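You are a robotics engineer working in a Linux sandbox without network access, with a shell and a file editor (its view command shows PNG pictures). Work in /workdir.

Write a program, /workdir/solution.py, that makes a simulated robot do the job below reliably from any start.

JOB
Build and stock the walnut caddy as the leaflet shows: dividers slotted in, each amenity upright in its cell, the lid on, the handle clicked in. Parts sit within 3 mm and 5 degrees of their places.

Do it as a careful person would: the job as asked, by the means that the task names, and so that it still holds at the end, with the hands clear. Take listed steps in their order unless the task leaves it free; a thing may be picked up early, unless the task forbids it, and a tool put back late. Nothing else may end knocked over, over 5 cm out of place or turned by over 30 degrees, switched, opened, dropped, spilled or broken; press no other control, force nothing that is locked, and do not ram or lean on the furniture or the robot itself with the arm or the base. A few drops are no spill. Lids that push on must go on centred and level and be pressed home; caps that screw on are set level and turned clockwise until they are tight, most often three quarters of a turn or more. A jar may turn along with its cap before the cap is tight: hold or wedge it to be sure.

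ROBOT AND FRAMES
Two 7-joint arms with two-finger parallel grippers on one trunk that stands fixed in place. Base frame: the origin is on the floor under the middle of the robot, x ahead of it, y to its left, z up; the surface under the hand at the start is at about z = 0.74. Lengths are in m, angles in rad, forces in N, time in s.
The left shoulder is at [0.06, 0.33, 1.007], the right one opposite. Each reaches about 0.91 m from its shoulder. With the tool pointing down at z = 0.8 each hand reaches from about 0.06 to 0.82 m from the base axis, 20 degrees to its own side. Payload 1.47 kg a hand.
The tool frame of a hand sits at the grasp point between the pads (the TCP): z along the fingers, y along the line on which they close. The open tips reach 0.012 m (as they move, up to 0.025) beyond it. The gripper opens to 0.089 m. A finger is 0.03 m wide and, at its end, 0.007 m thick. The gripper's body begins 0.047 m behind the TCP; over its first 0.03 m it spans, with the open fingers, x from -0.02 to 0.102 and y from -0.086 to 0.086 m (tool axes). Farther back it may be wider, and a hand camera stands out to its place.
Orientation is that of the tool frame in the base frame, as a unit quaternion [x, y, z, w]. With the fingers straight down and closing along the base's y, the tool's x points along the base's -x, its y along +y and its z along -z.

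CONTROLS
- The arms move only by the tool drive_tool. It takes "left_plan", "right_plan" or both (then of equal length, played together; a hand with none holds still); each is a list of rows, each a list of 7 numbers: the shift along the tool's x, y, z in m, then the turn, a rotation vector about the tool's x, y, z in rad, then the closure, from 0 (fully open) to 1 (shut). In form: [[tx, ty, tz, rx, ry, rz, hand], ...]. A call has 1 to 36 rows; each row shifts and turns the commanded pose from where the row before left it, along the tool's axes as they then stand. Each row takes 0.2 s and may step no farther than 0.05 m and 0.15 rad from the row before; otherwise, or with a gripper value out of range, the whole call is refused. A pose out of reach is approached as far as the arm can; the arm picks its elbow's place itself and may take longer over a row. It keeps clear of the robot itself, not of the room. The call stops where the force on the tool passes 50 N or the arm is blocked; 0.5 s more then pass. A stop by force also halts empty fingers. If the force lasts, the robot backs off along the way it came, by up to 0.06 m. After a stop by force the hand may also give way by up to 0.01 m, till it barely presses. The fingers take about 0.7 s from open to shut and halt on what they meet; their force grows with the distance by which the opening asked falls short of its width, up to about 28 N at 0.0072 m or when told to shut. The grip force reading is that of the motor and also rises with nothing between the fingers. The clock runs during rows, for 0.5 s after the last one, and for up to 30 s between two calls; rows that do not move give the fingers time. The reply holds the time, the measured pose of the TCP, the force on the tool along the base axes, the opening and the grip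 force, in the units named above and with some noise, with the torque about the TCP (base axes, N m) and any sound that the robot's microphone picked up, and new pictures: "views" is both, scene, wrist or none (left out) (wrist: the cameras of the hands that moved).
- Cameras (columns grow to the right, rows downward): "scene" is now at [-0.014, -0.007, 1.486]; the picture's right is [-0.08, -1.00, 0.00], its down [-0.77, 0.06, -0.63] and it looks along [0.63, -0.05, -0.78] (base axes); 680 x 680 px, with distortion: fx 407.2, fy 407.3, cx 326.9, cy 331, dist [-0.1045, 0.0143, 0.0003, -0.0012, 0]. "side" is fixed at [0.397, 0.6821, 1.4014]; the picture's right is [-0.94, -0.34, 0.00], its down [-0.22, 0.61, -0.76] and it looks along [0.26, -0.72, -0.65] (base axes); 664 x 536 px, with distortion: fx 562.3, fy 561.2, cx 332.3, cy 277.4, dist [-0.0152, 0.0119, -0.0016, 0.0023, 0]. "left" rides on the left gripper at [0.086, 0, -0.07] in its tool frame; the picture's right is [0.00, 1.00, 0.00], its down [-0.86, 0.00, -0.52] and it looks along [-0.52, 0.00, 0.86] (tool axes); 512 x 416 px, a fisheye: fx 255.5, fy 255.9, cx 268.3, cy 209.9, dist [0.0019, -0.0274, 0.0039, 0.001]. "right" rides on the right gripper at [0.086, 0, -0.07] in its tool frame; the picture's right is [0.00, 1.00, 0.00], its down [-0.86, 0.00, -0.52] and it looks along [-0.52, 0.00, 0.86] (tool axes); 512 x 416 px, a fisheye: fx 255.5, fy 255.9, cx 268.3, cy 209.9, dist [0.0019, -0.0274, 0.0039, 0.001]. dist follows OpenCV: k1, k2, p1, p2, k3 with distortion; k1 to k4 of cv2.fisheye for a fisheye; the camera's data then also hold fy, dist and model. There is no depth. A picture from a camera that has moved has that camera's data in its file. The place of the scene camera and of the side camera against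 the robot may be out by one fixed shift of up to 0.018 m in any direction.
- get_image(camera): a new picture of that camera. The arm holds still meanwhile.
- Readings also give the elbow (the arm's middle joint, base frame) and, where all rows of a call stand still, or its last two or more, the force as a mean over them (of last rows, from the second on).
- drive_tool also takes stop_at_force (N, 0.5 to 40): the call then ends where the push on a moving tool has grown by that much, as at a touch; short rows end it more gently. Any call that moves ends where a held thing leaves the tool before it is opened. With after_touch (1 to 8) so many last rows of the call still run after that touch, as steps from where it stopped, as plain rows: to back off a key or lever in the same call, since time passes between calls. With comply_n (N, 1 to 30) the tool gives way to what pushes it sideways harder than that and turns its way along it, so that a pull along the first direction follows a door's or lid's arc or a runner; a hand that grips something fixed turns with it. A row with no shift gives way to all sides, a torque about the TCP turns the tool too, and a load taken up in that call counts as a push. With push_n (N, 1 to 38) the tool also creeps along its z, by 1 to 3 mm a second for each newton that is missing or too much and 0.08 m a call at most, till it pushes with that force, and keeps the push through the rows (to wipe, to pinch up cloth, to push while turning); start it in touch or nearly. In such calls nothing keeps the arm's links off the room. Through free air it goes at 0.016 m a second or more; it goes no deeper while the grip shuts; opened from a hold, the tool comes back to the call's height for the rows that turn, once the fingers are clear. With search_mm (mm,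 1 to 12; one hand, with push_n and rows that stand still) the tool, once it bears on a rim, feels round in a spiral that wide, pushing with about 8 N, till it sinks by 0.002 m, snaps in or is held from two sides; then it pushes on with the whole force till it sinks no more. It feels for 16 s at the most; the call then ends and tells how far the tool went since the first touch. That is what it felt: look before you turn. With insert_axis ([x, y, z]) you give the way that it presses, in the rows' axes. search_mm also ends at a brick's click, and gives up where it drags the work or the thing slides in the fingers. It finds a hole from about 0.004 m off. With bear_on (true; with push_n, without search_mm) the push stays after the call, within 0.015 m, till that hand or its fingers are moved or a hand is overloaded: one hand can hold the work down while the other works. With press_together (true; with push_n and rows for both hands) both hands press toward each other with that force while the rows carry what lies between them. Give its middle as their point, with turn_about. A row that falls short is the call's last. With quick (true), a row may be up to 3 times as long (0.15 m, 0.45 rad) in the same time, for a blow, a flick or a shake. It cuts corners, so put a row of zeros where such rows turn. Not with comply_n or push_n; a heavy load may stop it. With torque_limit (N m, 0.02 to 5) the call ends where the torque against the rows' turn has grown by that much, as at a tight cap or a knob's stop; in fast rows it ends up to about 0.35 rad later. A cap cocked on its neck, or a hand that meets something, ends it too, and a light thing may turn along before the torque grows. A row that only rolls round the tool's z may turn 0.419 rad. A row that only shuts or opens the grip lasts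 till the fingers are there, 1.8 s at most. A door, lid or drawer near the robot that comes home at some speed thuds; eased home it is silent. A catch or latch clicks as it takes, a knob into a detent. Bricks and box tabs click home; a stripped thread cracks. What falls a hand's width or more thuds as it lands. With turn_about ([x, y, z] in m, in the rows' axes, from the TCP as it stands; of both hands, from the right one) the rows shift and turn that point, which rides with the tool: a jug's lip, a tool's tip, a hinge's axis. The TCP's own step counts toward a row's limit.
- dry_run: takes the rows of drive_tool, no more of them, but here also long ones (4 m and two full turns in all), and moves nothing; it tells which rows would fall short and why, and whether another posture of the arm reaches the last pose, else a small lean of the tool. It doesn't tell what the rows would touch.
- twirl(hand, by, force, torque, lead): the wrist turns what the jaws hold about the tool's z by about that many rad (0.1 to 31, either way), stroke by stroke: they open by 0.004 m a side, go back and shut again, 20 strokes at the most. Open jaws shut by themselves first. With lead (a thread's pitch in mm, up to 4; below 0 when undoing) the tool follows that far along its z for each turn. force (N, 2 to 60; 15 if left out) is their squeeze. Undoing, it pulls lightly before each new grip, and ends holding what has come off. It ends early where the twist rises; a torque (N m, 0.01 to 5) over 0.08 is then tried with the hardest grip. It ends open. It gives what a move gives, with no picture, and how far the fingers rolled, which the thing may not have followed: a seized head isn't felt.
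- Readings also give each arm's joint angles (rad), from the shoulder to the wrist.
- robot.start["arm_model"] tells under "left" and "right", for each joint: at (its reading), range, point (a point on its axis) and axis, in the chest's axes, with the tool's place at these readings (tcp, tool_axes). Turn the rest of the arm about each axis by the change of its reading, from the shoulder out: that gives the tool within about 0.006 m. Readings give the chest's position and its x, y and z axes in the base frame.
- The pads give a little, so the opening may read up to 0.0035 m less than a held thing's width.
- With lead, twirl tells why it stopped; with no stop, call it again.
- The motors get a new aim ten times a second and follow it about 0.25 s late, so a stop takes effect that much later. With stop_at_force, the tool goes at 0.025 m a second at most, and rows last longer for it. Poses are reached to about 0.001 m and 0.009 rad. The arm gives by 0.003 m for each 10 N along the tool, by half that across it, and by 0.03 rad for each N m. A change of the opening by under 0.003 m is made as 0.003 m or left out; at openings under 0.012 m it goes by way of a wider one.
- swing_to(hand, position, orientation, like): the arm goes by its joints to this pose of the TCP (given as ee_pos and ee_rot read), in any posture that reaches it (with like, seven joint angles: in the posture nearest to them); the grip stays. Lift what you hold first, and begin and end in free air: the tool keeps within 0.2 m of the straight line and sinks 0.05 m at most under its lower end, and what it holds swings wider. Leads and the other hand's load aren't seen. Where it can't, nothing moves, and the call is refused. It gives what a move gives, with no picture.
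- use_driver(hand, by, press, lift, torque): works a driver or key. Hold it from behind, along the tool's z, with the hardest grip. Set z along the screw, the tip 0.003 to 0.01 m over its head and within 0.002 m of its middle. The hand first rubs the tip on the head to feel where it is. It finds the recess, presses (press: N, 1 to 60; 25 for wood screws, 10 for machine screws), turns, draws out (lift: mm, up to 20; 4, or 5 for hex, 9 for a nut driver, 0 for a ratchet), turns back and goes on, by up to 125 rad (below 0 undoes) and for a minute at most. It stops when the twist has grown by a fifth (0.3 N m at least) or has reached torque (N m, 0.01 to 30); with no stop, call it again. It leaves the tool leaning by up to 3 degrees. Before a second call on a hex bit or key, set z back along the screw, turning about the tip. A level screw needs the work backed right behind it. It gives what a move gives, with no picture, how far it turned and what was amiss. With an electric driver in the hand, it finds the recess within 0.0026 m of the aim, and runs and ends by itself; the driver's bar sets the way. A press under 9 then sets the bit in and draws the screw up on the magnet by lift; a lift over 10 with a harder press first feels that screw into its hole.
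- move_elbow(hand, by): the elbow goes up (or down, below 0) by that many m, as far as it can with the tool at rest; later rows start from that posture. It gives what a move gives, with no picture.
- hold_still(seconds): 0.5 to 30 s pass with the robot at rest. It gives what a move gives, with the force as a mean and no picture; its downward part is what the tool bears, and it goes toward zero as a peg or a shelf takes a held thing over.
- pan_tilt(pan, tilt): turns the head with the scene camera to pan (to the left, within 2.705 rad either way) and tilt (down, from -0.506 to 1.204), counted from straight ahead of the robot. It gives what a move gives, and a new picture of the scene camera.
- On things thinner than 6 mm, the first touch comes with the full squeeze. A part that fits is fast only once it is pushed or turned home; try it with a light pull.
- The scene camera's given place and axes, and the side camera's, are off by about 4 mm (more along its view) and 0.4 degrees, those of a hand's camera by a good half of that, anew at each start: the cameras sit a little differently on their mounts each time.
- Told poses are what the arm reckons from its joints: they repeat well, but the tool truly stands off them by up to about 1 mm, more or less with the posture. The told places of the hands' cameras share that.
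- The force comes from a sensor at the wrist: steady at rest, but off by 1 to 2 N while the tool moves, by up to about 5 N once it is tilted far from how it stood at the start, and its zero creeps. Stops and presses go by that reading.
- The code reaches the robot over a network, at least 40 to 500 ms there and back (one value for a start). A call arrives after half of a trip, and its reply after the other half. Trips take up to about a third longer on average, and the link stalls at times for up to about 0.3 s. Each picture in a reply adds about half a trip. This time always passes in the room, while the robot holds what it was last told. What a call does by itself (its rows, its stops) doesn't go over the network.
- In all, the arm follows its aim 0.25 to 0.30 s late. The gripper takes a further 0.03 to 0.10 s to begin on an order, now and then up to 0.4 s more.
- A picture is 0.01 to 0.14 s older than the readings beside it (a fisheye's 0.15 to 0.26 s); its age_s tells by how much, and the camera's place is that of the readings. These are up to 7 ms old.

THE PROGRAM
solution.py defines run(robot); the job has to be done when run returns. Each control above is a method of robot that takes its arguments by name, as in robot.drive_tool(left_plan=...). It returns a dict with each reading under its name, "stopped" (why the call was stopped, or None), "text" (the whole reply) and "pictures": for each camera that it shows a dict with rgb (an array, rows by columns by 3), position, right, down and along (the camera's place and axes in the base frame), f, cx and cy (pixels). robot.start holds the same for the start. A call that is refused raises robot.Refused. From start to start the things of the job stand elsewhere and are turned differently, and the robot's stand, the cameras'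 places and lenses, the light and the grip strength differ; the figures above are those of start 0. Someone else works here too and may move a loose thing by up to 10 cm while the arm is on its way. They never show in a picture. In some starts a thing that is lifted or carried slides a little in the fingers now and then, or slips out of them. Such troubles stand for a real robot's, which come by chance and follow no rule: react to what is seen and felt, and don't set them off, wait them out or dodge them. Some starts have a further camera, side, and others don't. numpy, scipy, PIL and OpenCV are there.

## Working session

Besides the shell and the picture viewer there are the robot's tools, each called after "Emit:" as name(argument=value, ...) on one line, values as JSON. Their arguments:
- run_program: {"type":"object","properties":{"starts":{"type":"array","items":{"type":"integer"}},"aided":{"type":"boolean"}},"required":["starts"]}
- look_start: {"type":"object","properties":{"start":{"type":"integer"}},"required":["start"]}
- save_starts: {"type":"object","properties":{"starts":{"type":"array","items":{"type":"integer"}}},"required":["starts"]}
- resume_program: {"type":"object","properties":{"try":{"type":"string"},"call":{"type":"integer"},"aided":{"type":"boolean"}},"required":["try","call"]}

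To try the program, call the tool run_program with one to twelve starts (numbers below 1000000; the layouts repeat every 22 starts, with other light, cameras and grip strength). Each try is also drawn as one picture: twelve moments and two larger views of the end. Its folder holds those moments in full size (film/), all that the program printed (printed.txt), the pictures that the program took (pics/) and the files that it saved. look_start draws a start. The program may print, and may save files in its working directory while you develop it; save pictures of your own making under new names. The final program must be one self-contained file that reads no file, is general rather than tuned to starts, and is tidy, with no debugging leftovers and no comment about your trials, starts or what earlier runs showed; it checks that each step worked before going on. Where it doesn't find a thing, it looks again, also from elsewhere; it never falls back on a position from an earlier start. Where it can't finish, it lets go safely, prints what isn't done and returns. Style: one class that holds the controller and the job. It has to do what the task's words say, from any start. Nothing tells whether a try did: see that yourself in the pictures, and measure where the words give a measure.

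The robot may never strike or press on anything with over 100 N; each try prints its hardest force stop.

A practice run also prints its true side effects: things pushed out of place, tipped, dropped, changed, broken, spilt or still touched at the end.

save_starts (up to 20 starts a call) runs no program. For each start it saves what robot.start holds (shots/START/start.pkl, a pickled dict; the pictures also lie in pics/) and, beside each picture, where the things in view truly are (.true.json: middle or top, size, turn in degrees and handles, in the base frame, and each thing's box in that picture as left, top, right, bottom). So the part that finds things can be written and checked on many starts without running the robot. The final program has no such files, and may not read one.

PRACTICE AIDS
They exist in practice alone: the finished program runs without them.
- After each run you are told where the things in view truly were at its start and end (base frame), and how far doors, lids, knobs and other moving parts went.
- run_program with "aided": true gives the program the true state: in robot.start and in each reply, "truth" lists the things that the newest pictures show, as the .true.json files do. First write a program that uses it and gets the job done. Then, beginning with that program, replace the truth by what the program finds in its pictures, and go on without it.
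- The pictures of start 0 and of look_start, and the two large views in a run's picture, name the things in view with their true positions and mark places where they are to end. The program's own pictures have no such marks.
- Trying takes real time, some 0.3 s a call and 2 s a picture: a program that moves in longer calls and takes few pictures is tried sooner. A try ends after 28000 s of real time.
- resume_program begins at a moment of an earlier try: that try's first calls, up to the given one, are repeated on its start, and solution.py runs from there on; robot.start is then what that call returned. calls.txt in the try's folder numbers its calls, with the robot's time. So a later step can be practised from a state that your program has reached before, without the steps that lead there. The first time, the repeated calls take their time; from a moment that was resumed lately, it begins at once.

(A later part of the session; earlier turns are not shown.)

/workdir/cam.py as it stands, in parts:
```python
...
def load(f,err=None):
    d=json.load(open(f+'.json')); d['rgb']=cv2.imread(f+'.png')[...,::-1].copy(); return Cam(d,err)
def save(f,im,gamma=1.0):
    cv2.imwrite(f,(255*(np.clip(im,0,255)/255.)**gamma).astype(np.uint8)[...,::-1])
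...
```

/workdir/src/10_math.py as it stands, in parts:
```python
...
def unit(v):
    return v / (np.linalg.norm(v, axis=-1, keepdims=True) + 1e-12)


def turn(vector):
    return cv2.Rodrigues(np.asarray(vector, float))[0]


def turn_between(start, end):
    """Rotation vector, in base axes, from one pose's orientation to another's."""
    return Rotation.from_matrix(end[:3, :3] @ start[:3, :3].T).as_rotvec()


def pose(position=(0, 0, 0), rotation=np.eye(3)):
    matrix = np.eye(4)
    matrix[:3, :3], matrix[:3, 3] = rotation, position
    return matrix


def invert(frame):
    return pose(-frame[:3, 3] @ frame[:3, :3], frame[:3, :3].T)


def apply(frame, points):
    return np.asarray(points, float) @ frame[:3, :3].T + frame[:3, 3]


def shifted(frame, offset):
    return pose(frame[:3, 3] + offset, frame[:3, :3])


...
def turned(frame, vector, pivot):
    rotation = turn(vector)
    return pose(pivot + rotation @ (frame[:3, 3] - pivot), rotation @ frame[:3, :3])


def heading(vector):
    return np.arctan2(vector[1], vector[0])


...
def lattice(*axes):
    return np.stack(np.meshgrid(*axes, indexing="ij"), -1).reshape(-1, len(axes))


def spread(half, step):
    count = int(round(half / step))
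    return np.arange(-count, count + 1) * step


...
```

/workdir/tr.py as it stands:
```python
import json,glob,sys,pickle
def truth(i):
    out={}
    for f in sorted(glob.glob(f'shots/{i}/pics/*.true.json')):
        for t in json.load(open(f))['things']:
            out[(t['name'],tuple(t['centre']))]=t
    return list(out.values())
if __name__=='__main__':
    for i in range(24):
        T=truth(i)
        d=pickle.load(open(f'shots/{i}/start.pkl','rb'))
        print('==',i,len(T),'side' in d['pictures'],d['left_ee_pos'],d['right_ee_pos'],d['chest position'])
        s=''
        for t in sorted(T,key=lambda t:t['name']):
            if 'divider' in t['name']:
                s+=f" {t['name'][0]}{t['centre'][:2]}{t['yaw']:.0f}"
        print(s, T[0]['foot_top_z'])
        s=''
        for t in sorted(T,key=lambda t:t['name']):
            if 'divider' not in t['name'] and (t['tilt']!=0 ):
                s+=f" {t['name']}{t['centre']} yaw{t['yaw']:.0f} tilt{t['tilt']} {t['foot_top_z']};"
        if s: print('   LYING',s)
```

View /workdir/v/c.png

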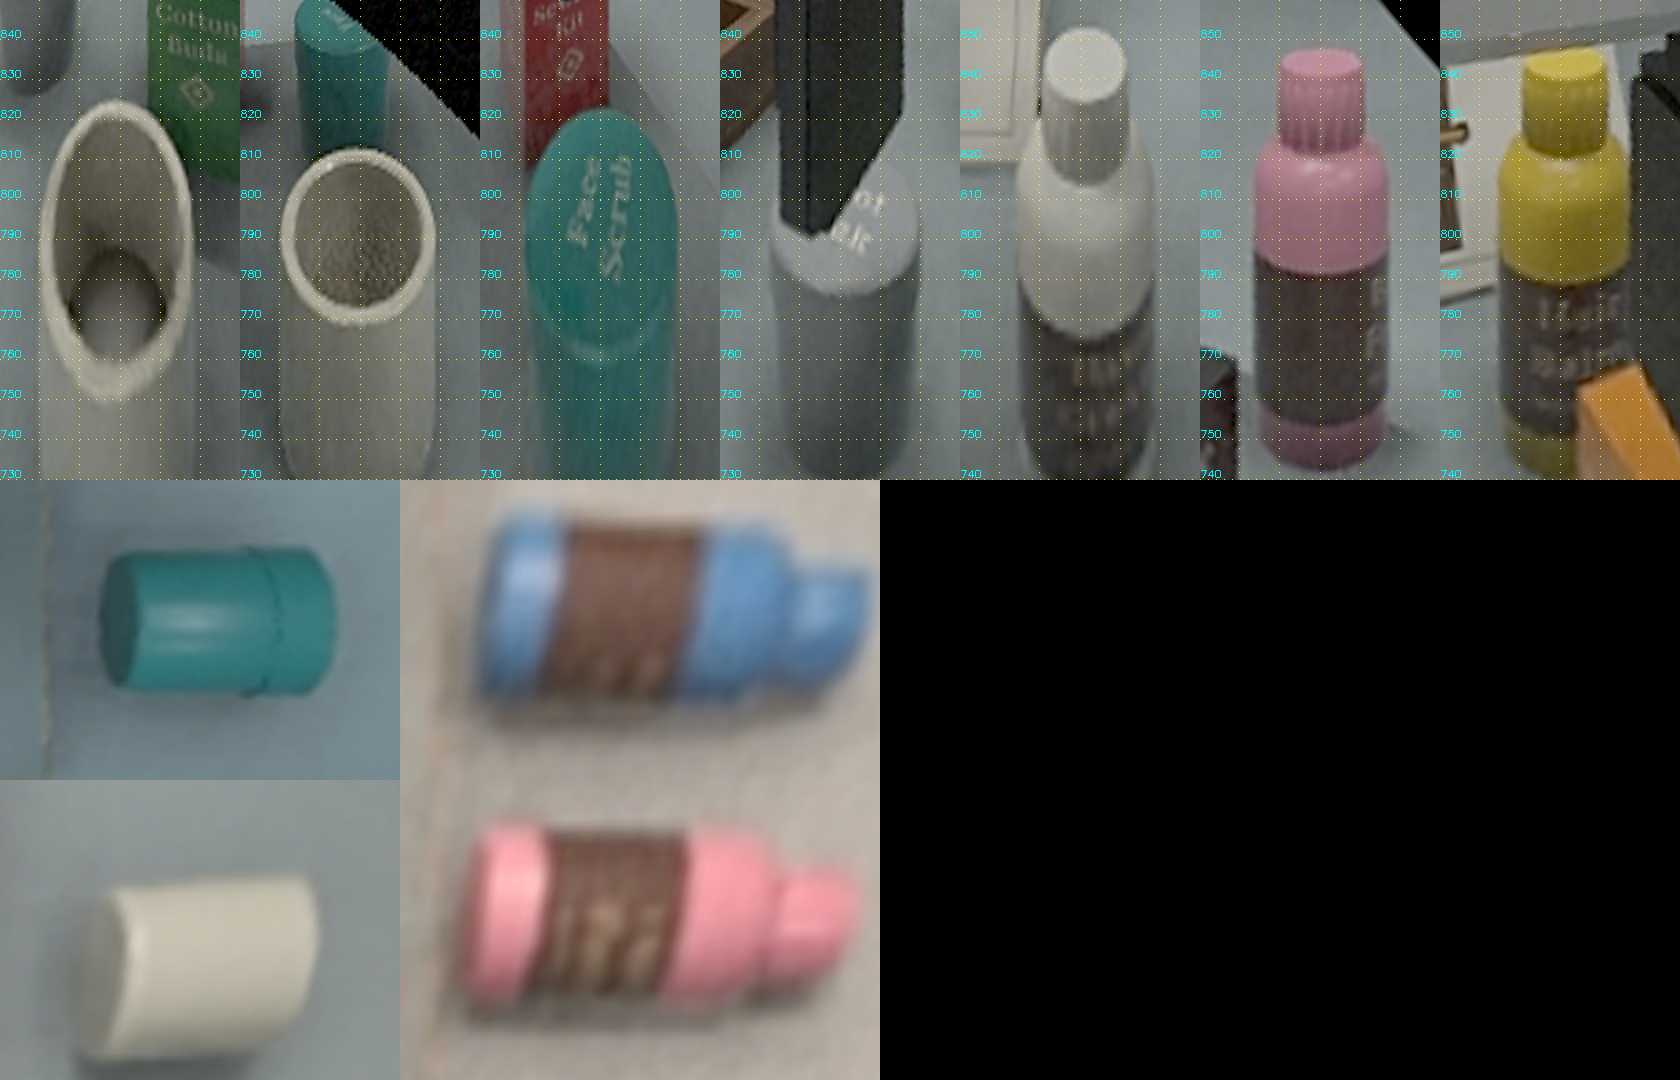

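```bash
cd /workdir; cat > src/00_head.py <<'E'
"""Builds and stocks the walnut amenity caddy with two arms and their hand cameras."""

from functools import lru_cache
from itertools import product
from types import SimpleNamespace as Record

import cv2
import numpy as np
from scipy import ndimage
from scipy.spatial.transform import Rotation

MM = 0.001
DEG = np.pi / 180
HANDS = ("left", "right")
E
cat > src/20_shapes.py <<'E'


# ---------------------------------------------------------------- solids (made in mm, kept in m)

def box(centre, half, colour=None):
    return Record(frame=pose(np.array(centre) * MM), half=np.array(half) * MM,
                  round=False, colour=colour)


def rod(start, end, radius, colour=None):
    start, end = np.array(start) * MM, np.array(end) * MM
    axis = unit(end - start)
    side = unit(np.cross(Y if abs(axis[1]) < 0.9 else X, axis))
    frame = pose((start + end) / 2, np.column_stack([side, np.cross(axis, side), axis]))
    half = np.array([radius * MM, radius * MM, np.linalg.norm(end - start) / 2])
    return Record(frame=frame, half=half, round=True, colour=colour)


def drum(radius, low, high, colour=None):
    return rod((0, 0, low), (0, 0, high), radius, colour)


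def placed(solids, frame):
    return [Record(**{**vars(solid), "frame": frame @ solid.frame}) for solid in solids]


def line(start, end, step=3.0):
    """Points along a straight edge, each followed by the edge's direction."""
    start, end = np.array(start, float), np.array(end, float)
    count = max(3, int(np.linalg.norm(end - start) / step))
    points = start + (np.arange(count)[:, None] + 0.5) / count * (end - start)
    return np.hstack([points * MM, np.tile(unit(end - start), (count, 1))])


def ring(radius, height, centre=(0, 0)):
    angle = np.linspace(0, 2 * np.pi, int(2.5 * radius) + 8, endpoint=False)
    out = np.column_stack([np.cos(angle), np.sin(angle), 0 * angle])
    return np.hstack([(out * radius + [*centre, height]) * MM, np.cross(Z, out)])


def rectangle(a, b, height, step=3.0):
    corners = [(a, b, height), (-a, b, height), (-a, -b, height), (a, -b, height)]
    return np.vstack([line(corners[k - 1], corners[k], step) for k in range(4)])


def block_edges(a, b, height):
    uprights = [line((x, y, 0), (x, y, height)) for x in (-a, a) for y in (-b, b)]
    return [rectangle(a, b, 0), rectangle(a, b, height), *uprights]


def surface(solid, step):
    """Points spread over a solid's surface."""
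    counts = np.ceil(2 * solid.half / step).astype(int) + 1
    cube = lattice(*(np.linspace(-1, 1, n) for n in counts))
    cube = cube[np.abs(cube).max(1) > 0.999]
    if solid.round:
        cube[:, :2] = unit(cube[:, :2]) * np.abs(cube[:, :2]).max(1, keepdims=True)
    return apply(solid.frame, cube * solid.half)


def make_shape(kind, solids, edges, width):
    cloud = np.vstack([surface(solid, 5 * MM) for solid in solids])
    low, high = cloud.min(0), cloud.max(0)
    return Record(kind=kind, solids=solids, edges=np.vstack(edges), cloud=cloud, width=width * MM,
                  height=high[2], half=(high - low) / 2, middle=(high + low) / 2)


def bottle_shape():
    solids = [drum(17, 0, 11, "own"), drum(17, 11, 47, "label"), drum(17, 47, 63, "own"),
              drum(14, 63, 70, "own"), drum(10.7, 70, 92, "own")]
    return make_shape("bottle", solids, [ring(16, 0), ring(17, 11), ring(17, 47), ring(10.3, 92)], 34)


def carton_shape():
    return make_shape("carton", [box((0, 0, 33), (18, 18, 33), "own")], block_edges(18, 18, 66), 36)


def pot_shape():
    solids = [drum(17.7, 0, 34, "own"), drum(19, 34, 46, "own")]
    return make_shape("pot", solids, [ring(17.2, 0), ring(18.7, 46)], 38)


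def jar_shape():
    return make_shape("jar", [drum(19, 0, 40, "own")], [ring(18.7, 0), ring(18.8, 40), ring(16, 40)], 38)


def lid_shape():
    solids = [drum(15, 0, 5, "own"), drum(18.5, 5, 12, "own"), drum(6.8, 12, 27, "own")]
    return make_shape("lid", solids, [ring(18.3, 5), ring(18.3, 12), ring(6.6, 27)], 37)


def divider_shape(length):
    solids = [box((0, 0, 15), (length / 2, 2, 15), "own")]
    return make_shape("divider", solids, block_edges(length / 2, 2, 30), 4)


def handle_shape():
    solids = [rod((-50, 0, 128), (50, 0, 128), 9, "walnut")]
    for side in (-1, 1):
        bends = [(side * (98.5 + 20 * np.cos(a)), 0, 108 + 20 * np.sin(a))
                 for a in np.linspace(0, np.pi / 2, 4)]
        points = [(side * 118.5, 0, 0), *bends, (side * 50, 0, 128)]
        solids += [rod(a, b, 3.5, "own") for a, b in zip(points, points[1:])]
    ends = [line((x, -3, 137), (x, 3, 137)) for x in (-50, 50)]
    return make_shape("handle", solids, ends, 18)


def tray_shape():
    solids = [box((0, 0, 5), (85, 111, 5), "own")]
    edges = [rectangle(85, 111, 40), rectangle(76, 102, 40)]
    for side in (-1, 1):
        solids += [box((side * 80.5, 0, 25), (4.5, 111, 15), "own"),
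                   box((0, side * 106.5, 25), (76, 4.5, 15), "own"),
                   rod((0, side * 118.5, 4), (0, side * 118.5, 40), 7.5, "brass")]
    return make_shape("tray", solids, edges, 170)


def fingertip(gap):
    """How far the fingertips reach beyond the TCP at this opening."""
    return np.sqrt(0.055 ** 2 - (gap / 2 - 0.009) ** 2) - 0.030


@lru_cache(maxsize=None)
def gripper(gap_mm):
    """The gripper's solids in the tool frame, and points on them with the room each one needs."""
    tip, inner = fingertip(gap_mm * MM) / MM, gap_mm / 2
    parts = [(box((0, 0, -53), (25, 52, 8)), 4), (box((0, 0, -106), (37, 52, 45)), 6),
             (box((68, 0, -77), (38, 18, 15)), 6), (box((-42, 0, -94), (13, 15, 19)), 6),
             (drum(46, -290, -150), 10)]
    for side in (-1, 1):
        for top, bottom, thick, room in ((10, 0, 7, 0), (40, 10, 12.5, 0), (50, 40, 24, 2),
                                         (60, 50, 36, 3), (80, 60, 47, 4)):
            centre = (0, side * (inner + thick / 2), tip - (top + bottom) / 2)
            parts.append((box(centre, (15, thick / 2, (top - bottom) / 2)), room))
    clouds = [surface(solid, (4 + 1.5 * room) * MM) for solid, room in parts]
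    rooms = [np.full(len(cloud), room * MM) for cloud, (_, room) in zip(clouds, parts)]
    return Record(solids=[solid for solid, _ in parts], cloud=np.vstack(clouds),
                  room=np.concatenate(rooms))


def distance(points, solid):
    local = np.abs((points - solid.frame[:3, 3]) @ solid.frame[:3, :3])
    if solid.round:
        local[:, 0], local[:, 1] = np.hypot(local[:, 0], local[:, 1]), 0
    over = local - solid.half
    return np.linalg.norm(np.maximum(over, 0), axis=1) + np.minimum(over.max(1), 0)


def clearance(points, solids, room=0.0, enough=0.03):
    """Least distance from points to solids; more than enough is not told apart."""
    room = np.broadcast_to(room, len(points))
    low, high = points.min(0), points.max(0)
    least = enough
    for solid in solids:
        reach = np.abs(solid.frame[:3, :3]) @ solid.half + max(least, 0) + 0.01
        centre = solid.frame[:3, 3]
        if (centre + reach > low).all() and (centre - reach < high).all():
            near = np.flatnonzero(points[:, 2] < centre[2] + reach[2])
            near = near[(np.abs(points[near] - centre) < reach).all(1)]
            if len(near):
                least = min(least, (distance(points[near], solid) - room[near]).min())
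    return least


def cast(eye, rays, solids, grow=0.0):
    """Distance along each ray to the first solid that it meets, and that solid's index."""
    depth, which = np.full(len(rays), np.inf), np.full(len(rays), -1)
    for index, solid in enumerate(solids):
        half, offset = solid.half + grow, solid.frame[:3, 3] - eye
        spare = offset @ offset - half @ half
        near = np.flatnonzero(rays @ offset > (np.sqrt(spare) if spare > 0 else -9))
        if not len(near):
            continue
        origin, way = -offset @ solid.frame[:3, :3], rays[near] @ solid.frame[:3, :3] + 1e-9
        middle, span = -origin / way, half / np.abs(way)
        if solid.round:
            flat = way[:, 0] ** 2 + way[:, 1] ** 2
            closest = -(way[:, :2] @ origin[:2]) / flat
            chord = closest ** 2 - (origin[:2] @ origin[:2] - half[0] ** 2) / flat
            middle[:, :2] = closest[:, None]
            span[:, :2] = (np.sign(chord) * np.sqrt(np.abs(chord)))[:, None]
        enter, leave = (middle - span).max(1), (middle + span).min(1)
        hit = (enter < leave) & (enter > 0) & (enter < depth[near])
        depth[near[hit]], which[near[hit]] = enter[hit], index
    return depth, which
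E
cat > src/30_vision.py <<'E'


# ---------------------------------------------------------------- pictures

COARSE = 3


@lru_cache(maxsize=None)
def pixel_rays(lens, height, width):
    """Rays of every third pixel in the camera's axes, and which of them the lens shows."""
    fx, fy, cx, cy, *bend = lens
    pixels = lattice(np.arange(1.0, height + 1, COARSE), np.arange(1.0, width + 1, COARSE))
    flat = (pixels[:, ::-1] - [cx, cy]) / [fx, fy]
    angles = np.linspace(0, 1.4, 200)
    radius = np.linalg.norm(flat, axis=1)
    angle = np.interp(radius, angles * np.polyval([*bend[::-1], 1], angles ** 2), angles)
    rays = np.column_stack([unit(flat) * np.sin(angle)[:, None], np.cos(angle)])
    shown = (radius < 1.03) & (pixels > 4).all(1) & (pixels < [height - 5, width - 5]).all(1)
    return rays, shown, (-(-height // COARSE), -(-width // COARSE))


def make_view(hand, picture, tool_pose, gap):
    axes = np.column_stack([picture["right"], picture["down"], picture["along"]])
    told = pose(picture["position"], Rotation.from_matrix(axes).as_matrix())
    lens = (picture["f"], picture["fy"], picture["cx"], picture["cy"], *picture["dist"])
    image = cv2.GaussianBlur(np.asarray(picture["rgb"], np.float32), (0, 0), 0.6)
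    return Record(hand=hand, image=image, lens=lens, told=told, frame=told, tool=tool_pose, gap=gap)


def project(view, points):
    fx, fy, cx, cy, *bend = view.lens
    local = (points - view.frame[:3, 3]) @ view.frame[:3, :3]
    radius = np.hypot(local[..., 0], local[..., 1]) + 1e-9
    angle = np.arctan2(radius, local[..., 2]).clip(max=1.6)
    scale = angle * np.polyval([*bend[::-1], 1], angle ** 2) / radius
    return local[..., :2] * scale[..., None] * [fx, fy] + [cx, cy]


def lookup(image, pixels, scale=1):
    cells = (pixels + 0.5) / scale
    return image[cells[..., 1].clip(0, image.shape[0] - 1).astype(int),
                 cells[..., 0].clip(0, image.shape[1] - 1).astype(int)]


def sample(image, pixels):
    pixels = pixels.astype(np.float32)
    return cv2.remap(image, pixels[..., 0], pixels[..., 1], cv2.INTER_LINEAR,
                     borderMode=cv2.BORDER_REPLICATE)


def screen(view, solids):
    """Notes in the view how far its rays run before the gripper or these solids block them."""
    rays, shown, shape = pixel_rays(view.lens, *view.image.shape[:2])
    eye, rays = view.frame[:3, 3], rays @ view.frame[:3, :3].T
    parts = gripper(round(view.gap / MM)).solids
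    own = cast(eye, rays, placed(parts[:1] + parts[5:], view.tool), 0.5 * MM)[0]
    depth = np.where(shown, np.minimum(own, cast(eye, rays, solids)[0] + 4 * MM), 0)
    view.depth = ndimage.minimum_filter(depth.reshape(shape), 3)


def unblocked(view, points, pixels):
    return np.linalg.norm(points - view.frame[:3, 3], axis=-1) < lookup(view.depth, pixels, COARSE)


def tones(image):
    """Red and blue against green, and brightness, all as logarithms."""
    logs = np.log(image + 4)
    return np.stack([logs[..., 0] - logs[..., 1], logs[..., 2] - logs[..., 1], logs.mean(-1)], -1)


def table_tone(views, height):
    points = lattice(np.arange(0.22, 0.8, 0.02), spread(0.6, 0.02), [height])
    found = []
    for view in views:
        screen(view, [])
        pixels = project(view, points)
        found.append(lookup(view.image, pixels)[unblocked(view, points, pixels)])
    return np.median(np.vstack(found), axis=0)


def balanced(view, table):
    return tones(cv2.GaussianBlur(view.image, (0, 0), 0.7) * np.float32(120 / table)) - np.float32([0, 0, np.log(124)])


# ---------------------------------------------------------------- fitting shapes to edges

def outline(shape, frame, eye):
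    """The edges and side lines of a shape that an eye sees: points and directions."""
    local = apply(invert(frame), eye)
    edges = [shape.edges]
    for solid in shape.solids:
        if solid.round and solid.half[2] > 3.6 * MM:
            radius, half = solid.half[0] / MM, solid.half[2] / MM - 1
            seen = apply(invert(solid.frame), local) / MM
            opening = np.arccos(min(1.0, radius / np.hypot(seen[0], seen[1])))
            for angle in heading(seen) + np.array([-opening, opening]):
                x, y = radius * np.cos(angle), radius * np.sin(angle)
                side = line((x, y, -half), (x, y, half))
                edges.append(np.hstack([apply(solid.frame, side[:, :3]), side[:, 3:] @ solid.frame[:3, :3].T]))
    edges = np.vstack(edges)
    rays = edges[:, :3] - local
    edges = edges[cast(local, unit(rays), shape.solids, -1.1 * MM)[0] > np.linalg.norm(rays, axis=1)]
    return apply(frame, edges[:, :3]), edges[:, 3:] @ frame[:3, :3].T


def edge_offsets(view, pixels, normals, reach):
    """Offset along each normal to the likeliest edge within reach, and whether there is one."""
    steps = np.arange(-reach - 1.5, reach + 1.6, 0.5)
    tangents = normals[:, ::-1] * [1, -1]
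    track = pixels[:, None] + steps[:, None] * normals[:, None]
    profile = sum(sample(view.image, track + k * tangents[:, None]) for k in (-1.2, 0, 1.2)) / 3
    slope = np.linalg.norm(profile[:, 2:] - profile[:, :-2], axis=2)
    peak = (slope[:, 1:-1] >= slope[:, :-2]) & (slope[:, 1:-1] > slope[:, 2:]) & (slope[:, 1:-1] > 3)
    merit = peak * np.sqrt(slope[:, 1:-1]) * np.exp(-0.5 * (steps[2:-2] / reach) ** 2)
    best, rows = merit.argmax(1), np.arange(len(pixels))
    before, at, after = (slope[rows, best + k] for k in range(3))
    offsets = steps[best + 2] + 0.25 * (before - after) / np.minimum(before - 2 * at + after, -1e-6)
    return offsets, merit.max(1) > 0


def edge_evidence(view, shape, frame, reach):
    """Outline points, how their pixels move across the edge with them, and how far they should."""
    points, directions = outline(shape, frame, view.frame[:3, 3])
    pixels = project(view, points)
    keep = unblocked(view, points, pixels)
    points, directions, pixels = points[keep], directions[keep], pixels[keep]
    if not len(points):
        return points, points, np.zeros(0), np.zeros(0, bool)
    rates = (project(view, points[:, None] + 1e-5 * np.eye(3)) - pixels[:, None]) / 1e-5
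    normals = unit(np.einsum("ni,nij->nj", directions, rates))[:, ::-1] * [1, -1]
    return (points, np.einsum("nij,nj->ni", rates, normals), *edge_offsets(view, pixels, normals, reach))


def fit_edges(views, shape, frame, slack, axes=np.eye(3), reaches=(4, 3, 2, 1.5), mount=None):
    """Moves a shape onto the edges in the views.

    slack holds how far it may shift along and turn about the axes. With mount, the camera's error
    on its hand is fitted too. Gives the pose, the share of the outline that lies on edges, and
    that error.
    """
    mount_slack = [4 * MM] * 3 + [0.008] * 3 if mount is not None else [1e-7] * 6
    wobble = [0.3 * MM if len(views) > 1 else 1e-7] * (3 * len(views))
    prior = np.diag(np.array([*slack, *mount_slack, *wobble]) ** -2.0)
    state, start, centre = np.zeros(len(prior)), frame, apply(frame, shape.middle)
    if mount is not None:
        state[6:12] = mount
    for reach in reaches:
        rows, wanted, count = [], [], 0
        for k, view in enumerate(views):
            own = slice(12 + 3 * k, 15 + 3 * k)
            points, rates, offsets, found = edge_evidence(view, shape, shifted(frame, state[own]), reach)
            row = np.zeros((len(points), len(state)))
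            row[:, :3], row[:, 3:6] = rates @ axes, np.cross(points - centre, rates) @ axes
            row[:, 6:9] = -rates @ view.frame[:3, :3]
            row[:, 9:12] = -np.cross(points - view.frame[:3, 3], rates) @ view.frame[:3, :3]
            row[:, own] = rates
            rows.append(row[found])
            wanted.append(offsets[found])
            count += len(points)
        rows, wanted, step = np.vstack(rows), np.concatenate(wanted), 0 * state
        for _ in range(8):
            weights = 1 / (1 + ((rows @ step - wanted) / max(0.35, 0.2 * reach)) ** 2)
            step = np.linalg.solve(rows.T @ (rows * weights[:, None]) + prior,
                                   rows.T @ (weights * wanted) - prior @ state)
        state = state + step
        frame = shifted(turned(start, axes @ state[3:6], centre), axes @ state[:3])
        if mount is not None:
            for view in views:
                view.frame = view.told @ pose(state[6:9], turn(state[9:12]))
    support = (np.abs(rows @ step - wanted) < 0.8).sum() / (count + 5)
    return frame, support, state[6:12]
E
cat > dev.py <<'E'
import glob,json,pickle,os,sys,time
for _f in sorted(glob.glob('/workdir/src/[0-4]*.py')): exec(open(_f).read())
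np.set_printoptions(precision=4,suppress=True,linewidth=200)
MOUNT=pose([0.086,0,-0.07],Rotation.from_matrix(np.array([[0,1,0],[-0.8556,0,-0.5176],[-0.5176,0,0.8556]]).T).as_matrix())
def loadview(f,gap=0.0888,err=None):
    d=json.load(open(f+'.json')); d['rgb']=cv2.imread(f+'.png')[...,::-1].copy()
    v=make_view(f.split('_')[-1],d,None,gap); v.tool=v.told@invert(MOUNT); v.name=f; v.rgb=d['rgb']
    if err is not None: v.frame=v.told@pose(err[:3],turn(err[3:]))
    return v
def canvas(v,scale=2,gamma=0.7,mask=False):
    im=255*(np.clip(v.image,0,255)/255.)**gamma
    if mask and hasattr(v,'depth'):
        m=cv2.resize((v.depth<0.13).astype(np.uint8),None,fx=3,fy=3,interpolation=cv2.INTER_NEAREST)[:im.shape[0],:im.shape[1]]>0
        im[m]=im[m]*0.7+[60,0,0]
    return cv2.resize(im.astype(np.uint8),None,fx=scale,fy=scale,interpolation=cv2.INTER_CUBIC)
def dots(im,v,P,scale=2,col=(255,255,0),r=8):
    for u in (project(v,P)+0.5)*scale-0.5:
        cv2.circle(im,(int(round(u[0]*16)),int(round(u[1]*16))),r,col,-1,cv2.LINE_AA,4)
    return im
def show(ims,out='/workdir/v/a.png',cols=2,rot=True):
    ims=[cv2.rotate(i,cv2.ROTATE_180) if rot else i for i in ims]
    while len(ims)%cols: ims.append(ims[0]*0)
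    cv2.imwrite(out,np.vstack([np.hstack(ims[i:i+cols]) for i in range(0,len(ims),cols)])[...,::-1])
def desc(T):
    z=T[:3,2]; return '[%.4f %.4f %.4f] tilt %.1f az %.0f yaw %.1f'%(*T[:3,3],np.degrees(np.arccos(np.clip(z[2],-1,1))),np.degrees(heading(z)),np.degrees(heading(T[:3,0])))
SH=dict(bottle=bottle_shape(),carton=carton_shape(),pot=pot_shape(),jar=jar_shape(),lid=lid_shape(),long=divider_shape(209),short=divider_shape(157),handle=handle_shape(),tray=tray_shape())
NAMES={'mouth rinse':('bottle','blue'),'hair balm':('bottle','yellow'),'bath foam':('bottle','pink'),'hand cream':('bottle','white'),'sewing kit carton':('carton','red'),'shoe sponge carton':('carton','black'),'cotton buds carton':('carton','green'),'shaving foam carton':('carton','orange'),'face scrub pot':('pot','teal'),'body butter pot':('pot','purple'),'foot soak pot':('pot','grey'),'long divider':('long','wood'),'short divider':('short','wood')}
def true_pose(t):
    sh=SH[NAMES[t['name']][0]]
    R=turn(Z*t['yaw']*DEG)@turn(X*t['tilt']*DEG)
    if sh.kind=='carton' and t['tilt']>45: R=turn(Z*t['yaw']*DEG)@turn(Y*t['tilt']*DEG)
    return pose(np.array(t['centre'])-R@sh.middle,R)
E
cat > t.py <<'E'
from dev import *
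from tr import truth
P='runs/007_start0/pics/'
V=[loadview(P+n+'_right') for n in ('005','006','007','009','010','012','013','015','016','018','019')]
for v in V: screen(v,[])
t=time.time()
T,s,m=fit_edges(V,SH['tray'],pose([0.558,0.055,0.752]),[.01,.01,.003,1e-5,1e-5,.05],reaches=(6,5,4,3,2,1.5,1.5),mount=np.load('v/x.npy')[8:14])
print(desc(T),s,m,np.load('v/x.npy')[8:14],time.time()-t); np.save('v/mr.npy',m)
VL=[loadview(P+n+'_left') for n in ('026','032','033','035','037','040','042','043','044','046')]
for v in VL: screen(v,[])
T2,s,ml=fit_edges(VL,SH['tray'],pose([0.558,0.055,0.752]),[.01,.01,.003,1e-5,1e-5,.05],reaches=(6,5,4,3,2,1.5,1.5),mount=np.load('v/el.npy'))
print(desc(T2),s,ml,np.load('v/el.npy')); np.save('v/ml.npy',ml)
things=[(t['name'],SH[NAMES[t['name']][0]],true_pose(t)) for t in truth(0)]
things+=[('jar',SH['jar'],pose([0.514,-0.183,0.752])),('lid',SH['lid'],pose([0.395,0.274,0.74])),('handle',SH['handle'],pose([0.755,0.235,0.76],turn(Z*np.pi/2))),('tray',SH['tray'],T)]
VA=[loadview(P+n+'_right',err=m) for n in ('005','019','021','022','023')]
VB=[loadview(P+n+'_left',err=ml) for n in ('026','028','029','030','032','033','035','036','037','039','040','042','043','044')]
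for i,(n,sh,F) in enumerate(things[:-1]):
    vs=VB if sh.kind in('divider','lid','handle') else VA
    for v in vs: screen(v,[s for j,t in enumerate(things) if j!=i for s in placed(t[1].solids,t[2])])
    G,s,_=fit_edges(vs,sh,F,[.004]*3+[.03,.03,.1])
    print(n,np.round((G[:3,3]-F[:3,3])*1000,1),np.round(turn_between(F,G)/DEG,1),round(s,2)); things[i]=(n,sh,G)
ims=[]
for v in (VA[2],VA[3],VB[2],VB[6]):
    screen(v,[]); im=canvas(v,mask=True)
    for i,(n,sh,F) in enumerate(things):
        screen(v,[s for j,t in enumerate(things) if j!=i for s in placed(t[1].solids,t[2])])
        p,_=outline(sh,F,v.frame[:3,3]); dots(im,v,p[unblocked(v,p,project(v,p))])
    ims.append(im)
show(ims)
E
python t.py
```

```text
[0.5587 0.0538 0.7522] tilt 0.0 az 135 yaw -0.0 0.9193047796399751 [-0.0011  0.0009 -0.0048 -0.0037  0.0004  0.0053] [-0.0008  0.001  -0.0045 -0.0037 -0.001   0.0063] 0.17388367652893066
[0.5579 0.0543 0.7520] tilt 0.0 az -155 yaw 0.0 0.9045877659574468 [-0.0025 -0.0005 -0.0014 -0.0008  0.0044  0.0001] [-0.0023 -0.0004 -0.0013 -0.0008  0.0043 -0.    ]
long divider [-0.2 -0.7  0.8] [-0.1 -0.4 -0.1] 0.88
long divider [-0.3 -0.6  0.7] [-0.  -0.2 -0.1] 0.81
short divider [-0.  -0.3 -0. ] [0.1 0.2 0.1] 0.8
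short divider [ 0.1 -0.1  0.1] [ 0.9  0.  -0. ] 0.82
short divider [ 0.1 -0.5  0.1] [ 0.1 -0.1 -0.1] 0.86
mouth rinse [ 1.1 -1.5  0.1] [ 0.3 -0.1  0. ] 0.91
hair balm [ 0.9 -1.6  0.4] [-0.3 -0.  -0.1] 0.8
bath foam [ 0.9 -1.8  0.1] [-0.1 -0.2  0. ] 0.91
hand cream [ 1.3 -1.9 -1.3] [-0.2  0.3  0. ] 0.87
sewing kit carton [ 1.  -1.7 -0.8] [-0.3 -0.4  0.2] 0.92
shoe sponge carton [ 1.4 -1.9 -0.8] [-0.4 -0.5 -0.7] 0.84
cotton buds carton [ 0.8 -1.6 -0.7] [-0.3 -0.3 -0. ] 0.85
shaving foam carton [ 2.  -1.5 -1.3] [-0.1 -0.3  0. ] 0.58
face scrub pot [ 0.5 -2.5 -1.2] [-2.  -0.3 -0. ] 0.71
body butter pot [ 1.2 -0.9 -1.6] [-0.4 -1.2 -0. ] 0.76
foot soak pot [ 1.4 -1.  -1.4] [ 0.1 -1.  -0.1] 0.66
jar [0.4 0.9 3.2] [-0.   0.1 -0.1] 0.88
lid [ 1.  -0.5 -0. ] [ 0.8 -0.2  0. ] 0.68
handle [ 0.3 -0.5 -0.2] [ 0.  -0.2  0.2] 0.73
```

View /workdir/v/a.png

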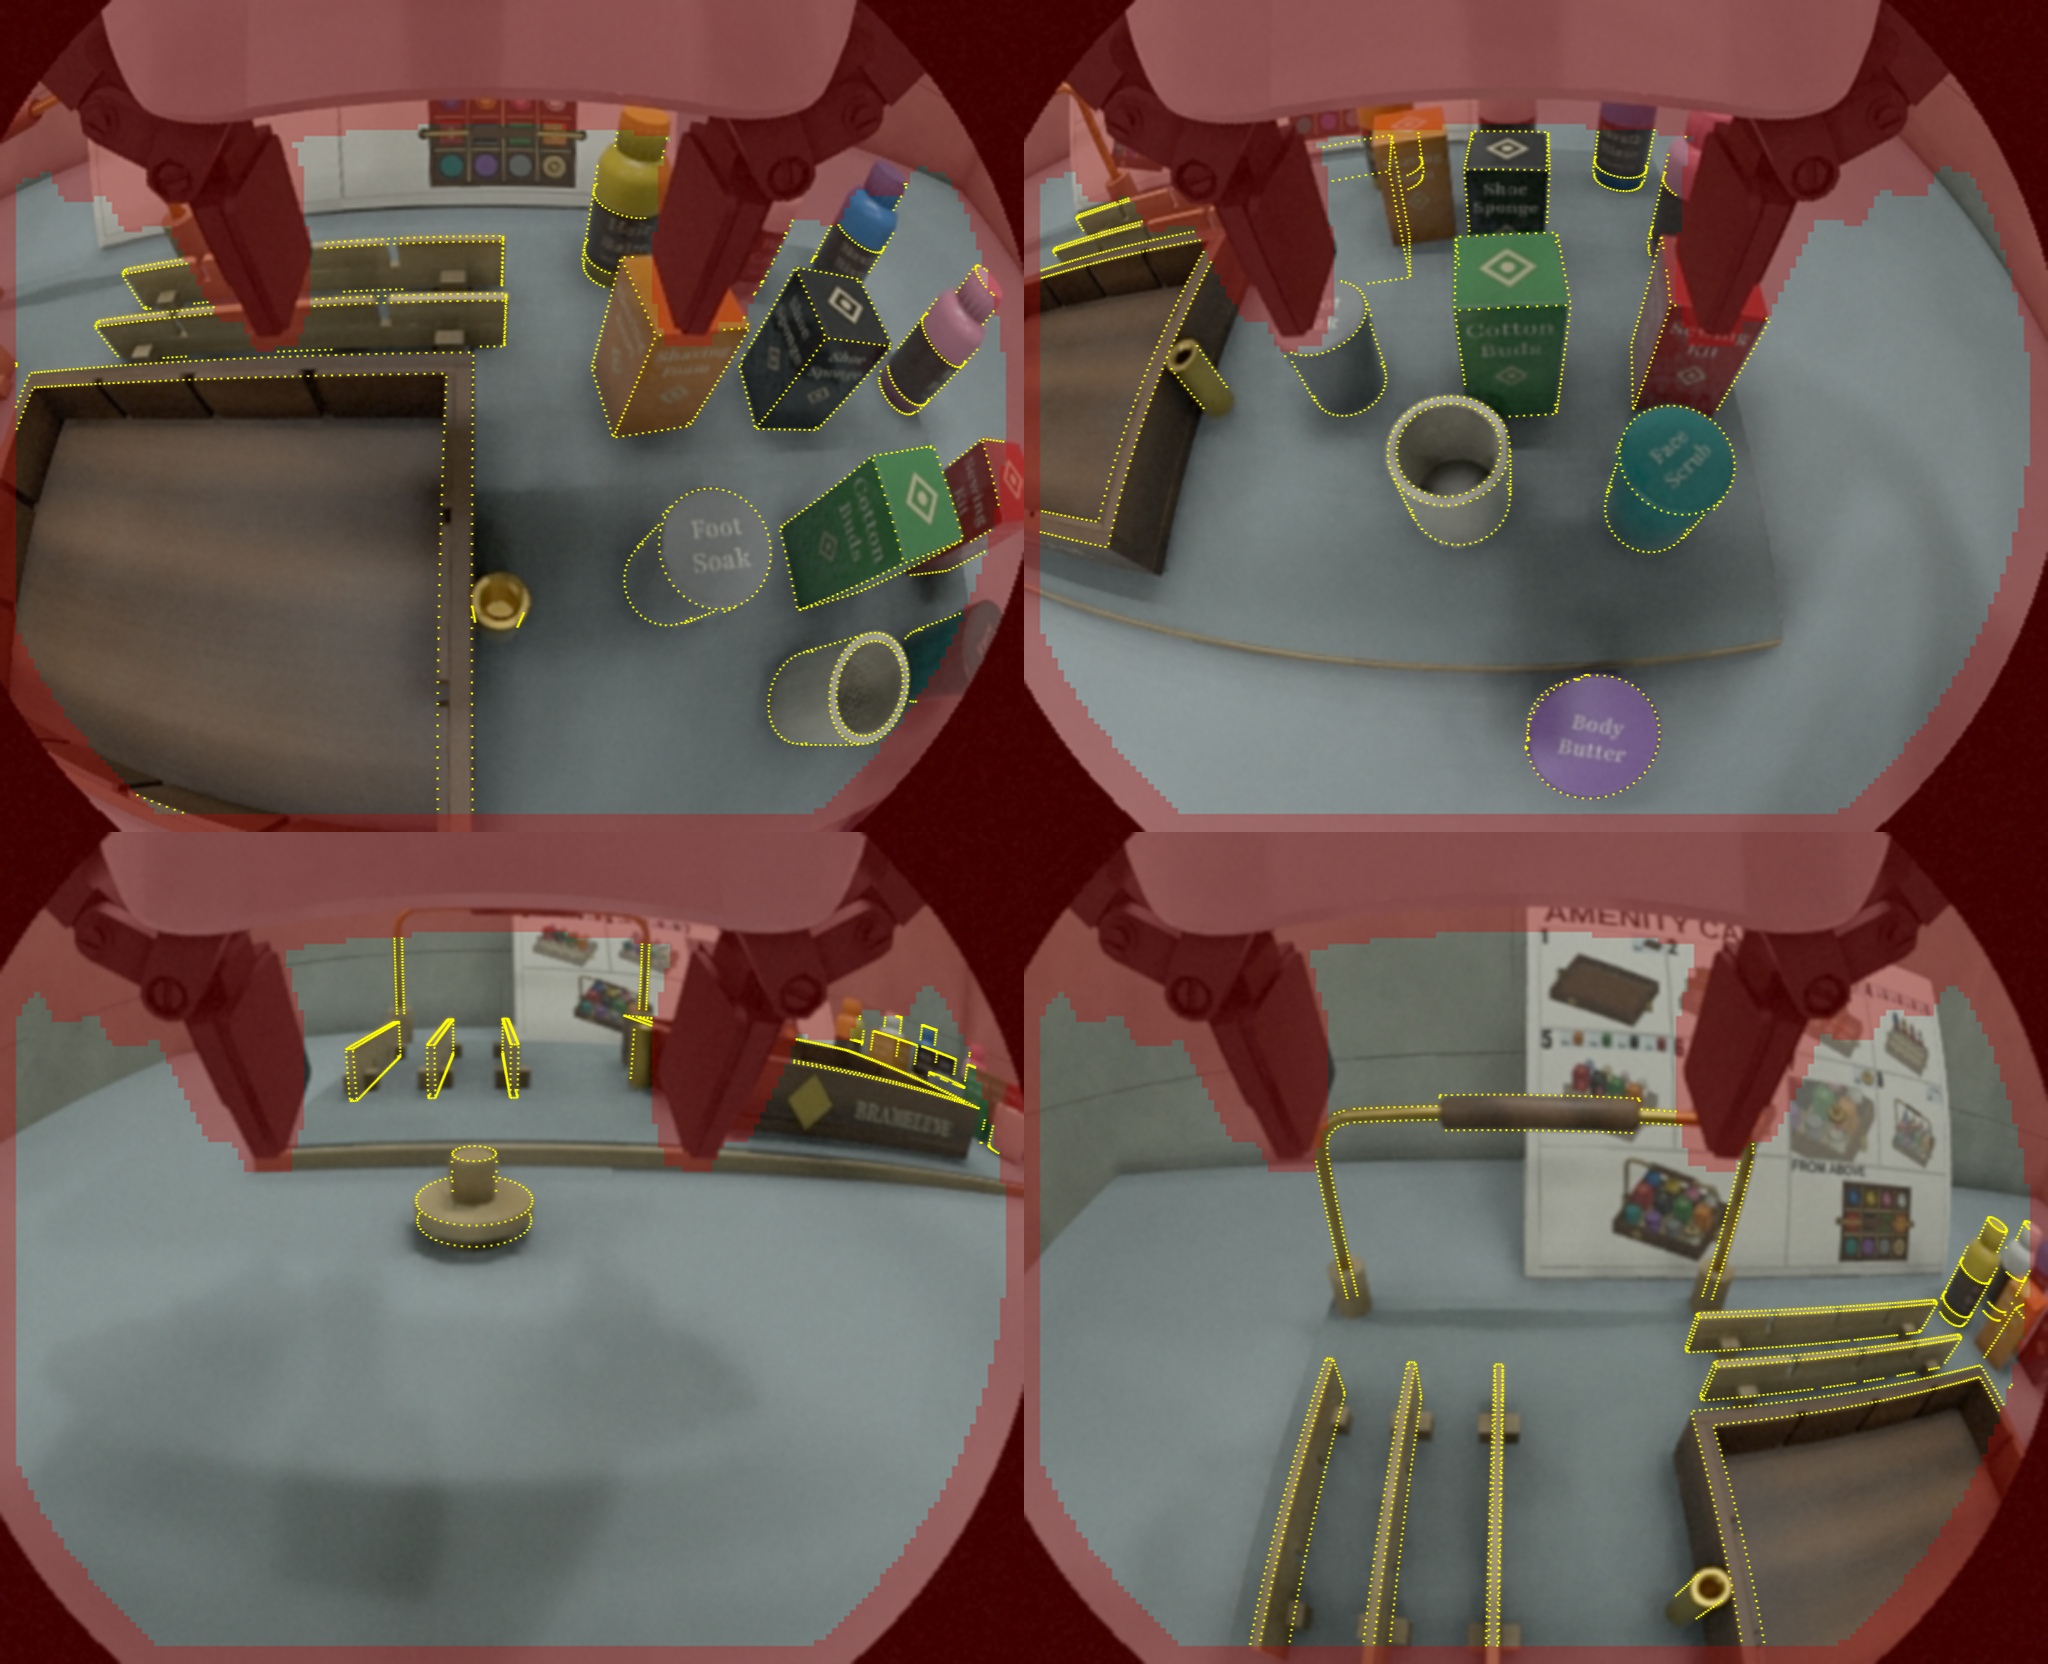

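```bash
cd /workdir; sed -i 's/view.tool), 0.5 \* MM)\[0\]/view.tool), 1.2 * MM)[0]/' src/30_vision.py
sed -i 's/drum(19, 0, 40, "own")\], \[ring(18.7, 0), ring(18.8, 40), ring(16, 40)\]/drum(19, 0, 44, "own")], [ring(18.7, 0), ring(18.8, 44), ring(16, 44)]/' src/20_shapes.py
cat > samples.py <<'E'
from dev import *
from tr import truth
def collect(v,table,things,S,shrink=2.5*MM):
    rays,shown,shape=pixel_rays(v.lens,*v.image.shape[:2]); screen(v,[]); eye=v.frame[:3,3]; rays=rays@v.frame[:3,:3].T
    sol=[];lab=[];own=[]
    for k,(col,sh,F) in enumerate(things):
        for s in placed(sh.solids,F): sol.append(s); lab.append(col if s.colour=='own' else s.colour); own.append(k)
    lab=np.array(lab+['none']);own=np.array(own+[-1])
    d0,w0=cast(eye,rays,sol); d1,w1=cast(eye,rays,sol,3*MM); d2,w2=cast(eye,rays,sol,-1.2*MM)
    ok=(v.depth.ravel()>0.2)&(lab[w0]==lab[w1])&(lab[w0]==lab[w2])
    t=balanced(v,table); px=lattice(np.arange(1.0,v.image.shape[0]+1,3),np.arange(1.0,v.image.shape[1]+1,3))[:,::-1]
    val=lookup(t,px); L=lab[w0].astype(object)
    g=eye+rays*((0.74-eye[2])/rays[:,2])[:,None]
    L[(w1<0)&(rays[:,2]<0)&(g[:,0]>0.2)&(g[:,0]<0.76)&(np.abs(g[:,1])<0.62)&(np.random.rand(len(g))<0.1)]='table'
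    for c in set(L[ok]): S.setdefault(c,[]).append(val[ok&(L==c)])
if __name__=='__main__':
  S={}
  for i in range(24):
    T=truth(i); ld=min([t for t in T if t['name']=='long divider'],key=lambda t:t['centre'][0])['centre']; tray=pose([ld[0]-0.122,ld[1]+0.02,0.752])
    things=[(NAMES[t['name']][1],SH[NAMES[t['name']][0]],true_pose(t)) for t in T]+[('walnut',SH['tray'],tray),('brass',SH['handle'],pose(tray[:3,3]+[0.197,0.18,0.008],turn(Z*np.pi/2)))]
    for cam in ('left','right'):
        v=loadview(f'shots/{i}/pics/000_{cam}'); table=table_tone([v],0.74)
        _,s,m=fit_edges([v],SH['tray'],tray,[1e-6]*6,reaches=(5,4,3,2),mount=np.zeros(6))
        collect(v,table,things,S)
  P='runs/007_start0/pics/'
  T=truth(0); things=[(NAMES[t['name']][1],SH[NAMES[t['name']][0]],true_pose(t)) for t in T]
  things+=[('cream',SH['jar'],pose([0.5135,-0.1808,0.752])),('wood',SH['lid'],pose([0.395,0.274,0.74])),('brass',SH['handle'],pose([0.755,0.235,0.76],turn(Z*np.pi/2))),('walnut',SH['tray'],pose([0.558,0.055,0.752]))]
  for cam,ns,m in (('right',('005','006','007','019','021'),np.load('v/mr.npy')),('left',('026','028','029','030','032','033','035','036','037','039','040','042','043','044'),np.load('v/ml.npy'))):
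    V=[loadview(P+n+'_'+cam,err=m) for n in ns]; table=table_tone(V,0.74)
    for v in V: collect(v,table,things,S)
  S={k:np.vstack(v) for k,v in S.items() if k!='none'}; pickle.dump(S,open('v/S0.pkl','wb'))
E
python samples.py; cat > train.py <<'E'
import pickle,numpy as np,cv2,sys,glob
S={}
for f in sorted(glob.glob('v/S*.pkl')):
    for k,v in pickle.load(open(f,'rb')).items(): S.setdefault(k,[]).append(v)
S={k:np.vstack(v) for k,v in S.items()}
im=np.zeros((700,1500,3),np.uint8)+30
COL=dict(table=(90,110,110),blue=(0,80,255),yellow=(255,255,0),pink=(255,130,200),white=(255,255,255),red=(255,0,0),black=(120,120,0),green=(0,200,0),orange=(255,140,0),teal=(0,200,200),purple=(160,60,255),grey=(170,170,200),cream=(255,230,160),wood=(200,160,90),walnut=(130,70,30),label=(150,40,90),brass=(160,200,40))
out=[]
for k in COL:
    x=S[k]; mu=np.median(x,0); C=np.cov(x.T)
    for _ in range(30):
        d=np.einsum('ni,ij,nj->n',x-mu,np.linalg.inv(C),x-mu); w=(4+3)/(4+d)
        mu=(w[:,None]*x).sum(0)/w.sum(); C=((x-mu).T*w)@(x-mu)/len(x)
    sd=np.sqrt(np.diag(C)); r=C/np.outer(sd,sd)
    out.append('    "%s": (%s),'%(k,', '.join(['%d'%round(100*a) for a in mu]+['%.1f'%(100*a) for a in sd]+['%.1f'%a for a in (r[0,1],r[0,2],r[1,2])]))); print(out[-1],len(x))
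    for p in x[np.random.permutation(len(x))[:1200]]:
        cv2.circle(im,(int(330+p[0]*300),int(230-p[1]*300)),1,COL[k],-1)
        if abs(p[0]-0.1)<0.3 and abs(p[1])<0.3: cv2.circle(im,(int(950+(p[0]-p[1])*900),int(150-p[2]*230)),1,COL[k],-1)
cv2.imwrite('v/a.png',im[...,::-1]); open('v/colours.txt','w').write('\n'.join(out)+'\n')
E
python train.py
```

```text
    "table": (-1, 1, 6, 1.6, 1.6, 11.4, -0.6, 0.0, 0.4), 57477
    "blue": (-48, 40, -45, 13.7, 7.1, 22.9, -0.9, -0.0, 0.0), 1310
    "yellow": (25, -115, -35, 3.5, 24.4, 27.4, -0.5, -0.3, 0.4), 1301
    "pink": (54, 16, -11, 6.4, 3.2, 24.5, 0.5, -0.2, 0.3), 1792
    "white": (8, -5, 10, 2.6, 2.0, 26.9, -0.7, -0.1, 0.4), 1176
    "red": (81, -2, -62, 21.8, 3.7, 33.6, -0.0, -0.2, -0.2), 4200
    "black": (1, -3, -108, 7.3, 4.6, 32.9, -0.6, 0.4, -0.2), 4351
    "green": (-41, -41, -61, 13.1, 9.8, 35.5, 0.8, 0.3, -0.0), 5555
    "orange": (50, -67, -52, 8.8, 23.6, 31.2, -0.9, -0.1, -0.2), 4943
    "teal": (-58, -2, -37, 24.7, 1.4, 39.9, 0.2, 0.5, 0.0), 3065
    "purple": (31, 43, -16, 8.2, 10.2, 32.1, 0.9, 0.3, -0.1), 2821
    "grey": (1, 1, -17, 4.7, 2.1, 43.7, -0.7, 0.5, 0.0), 3763
    "cream": (0, -9, -9, 3.4, 4.5, 25.7, -0.8, -0.2, 0.5), 958
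    "wood": (23, -41, -53, 3.2, 6.7, 28.0, -0.7, -0.2, 0.5), 26560
    "walnut": (27, -18, -57, 6.8, 8.1, 32.1, -0.9, -0.6, 0.7), 113944
    "label": (15, -6, -106, 7.9, 6.1, 26.0, -0.6, -0.3, 0.2), 2245
    "brass": (26, -68, -53, 6.9, 24.6, 31.6, -0.6, -0.4, 0.5), 3067
```

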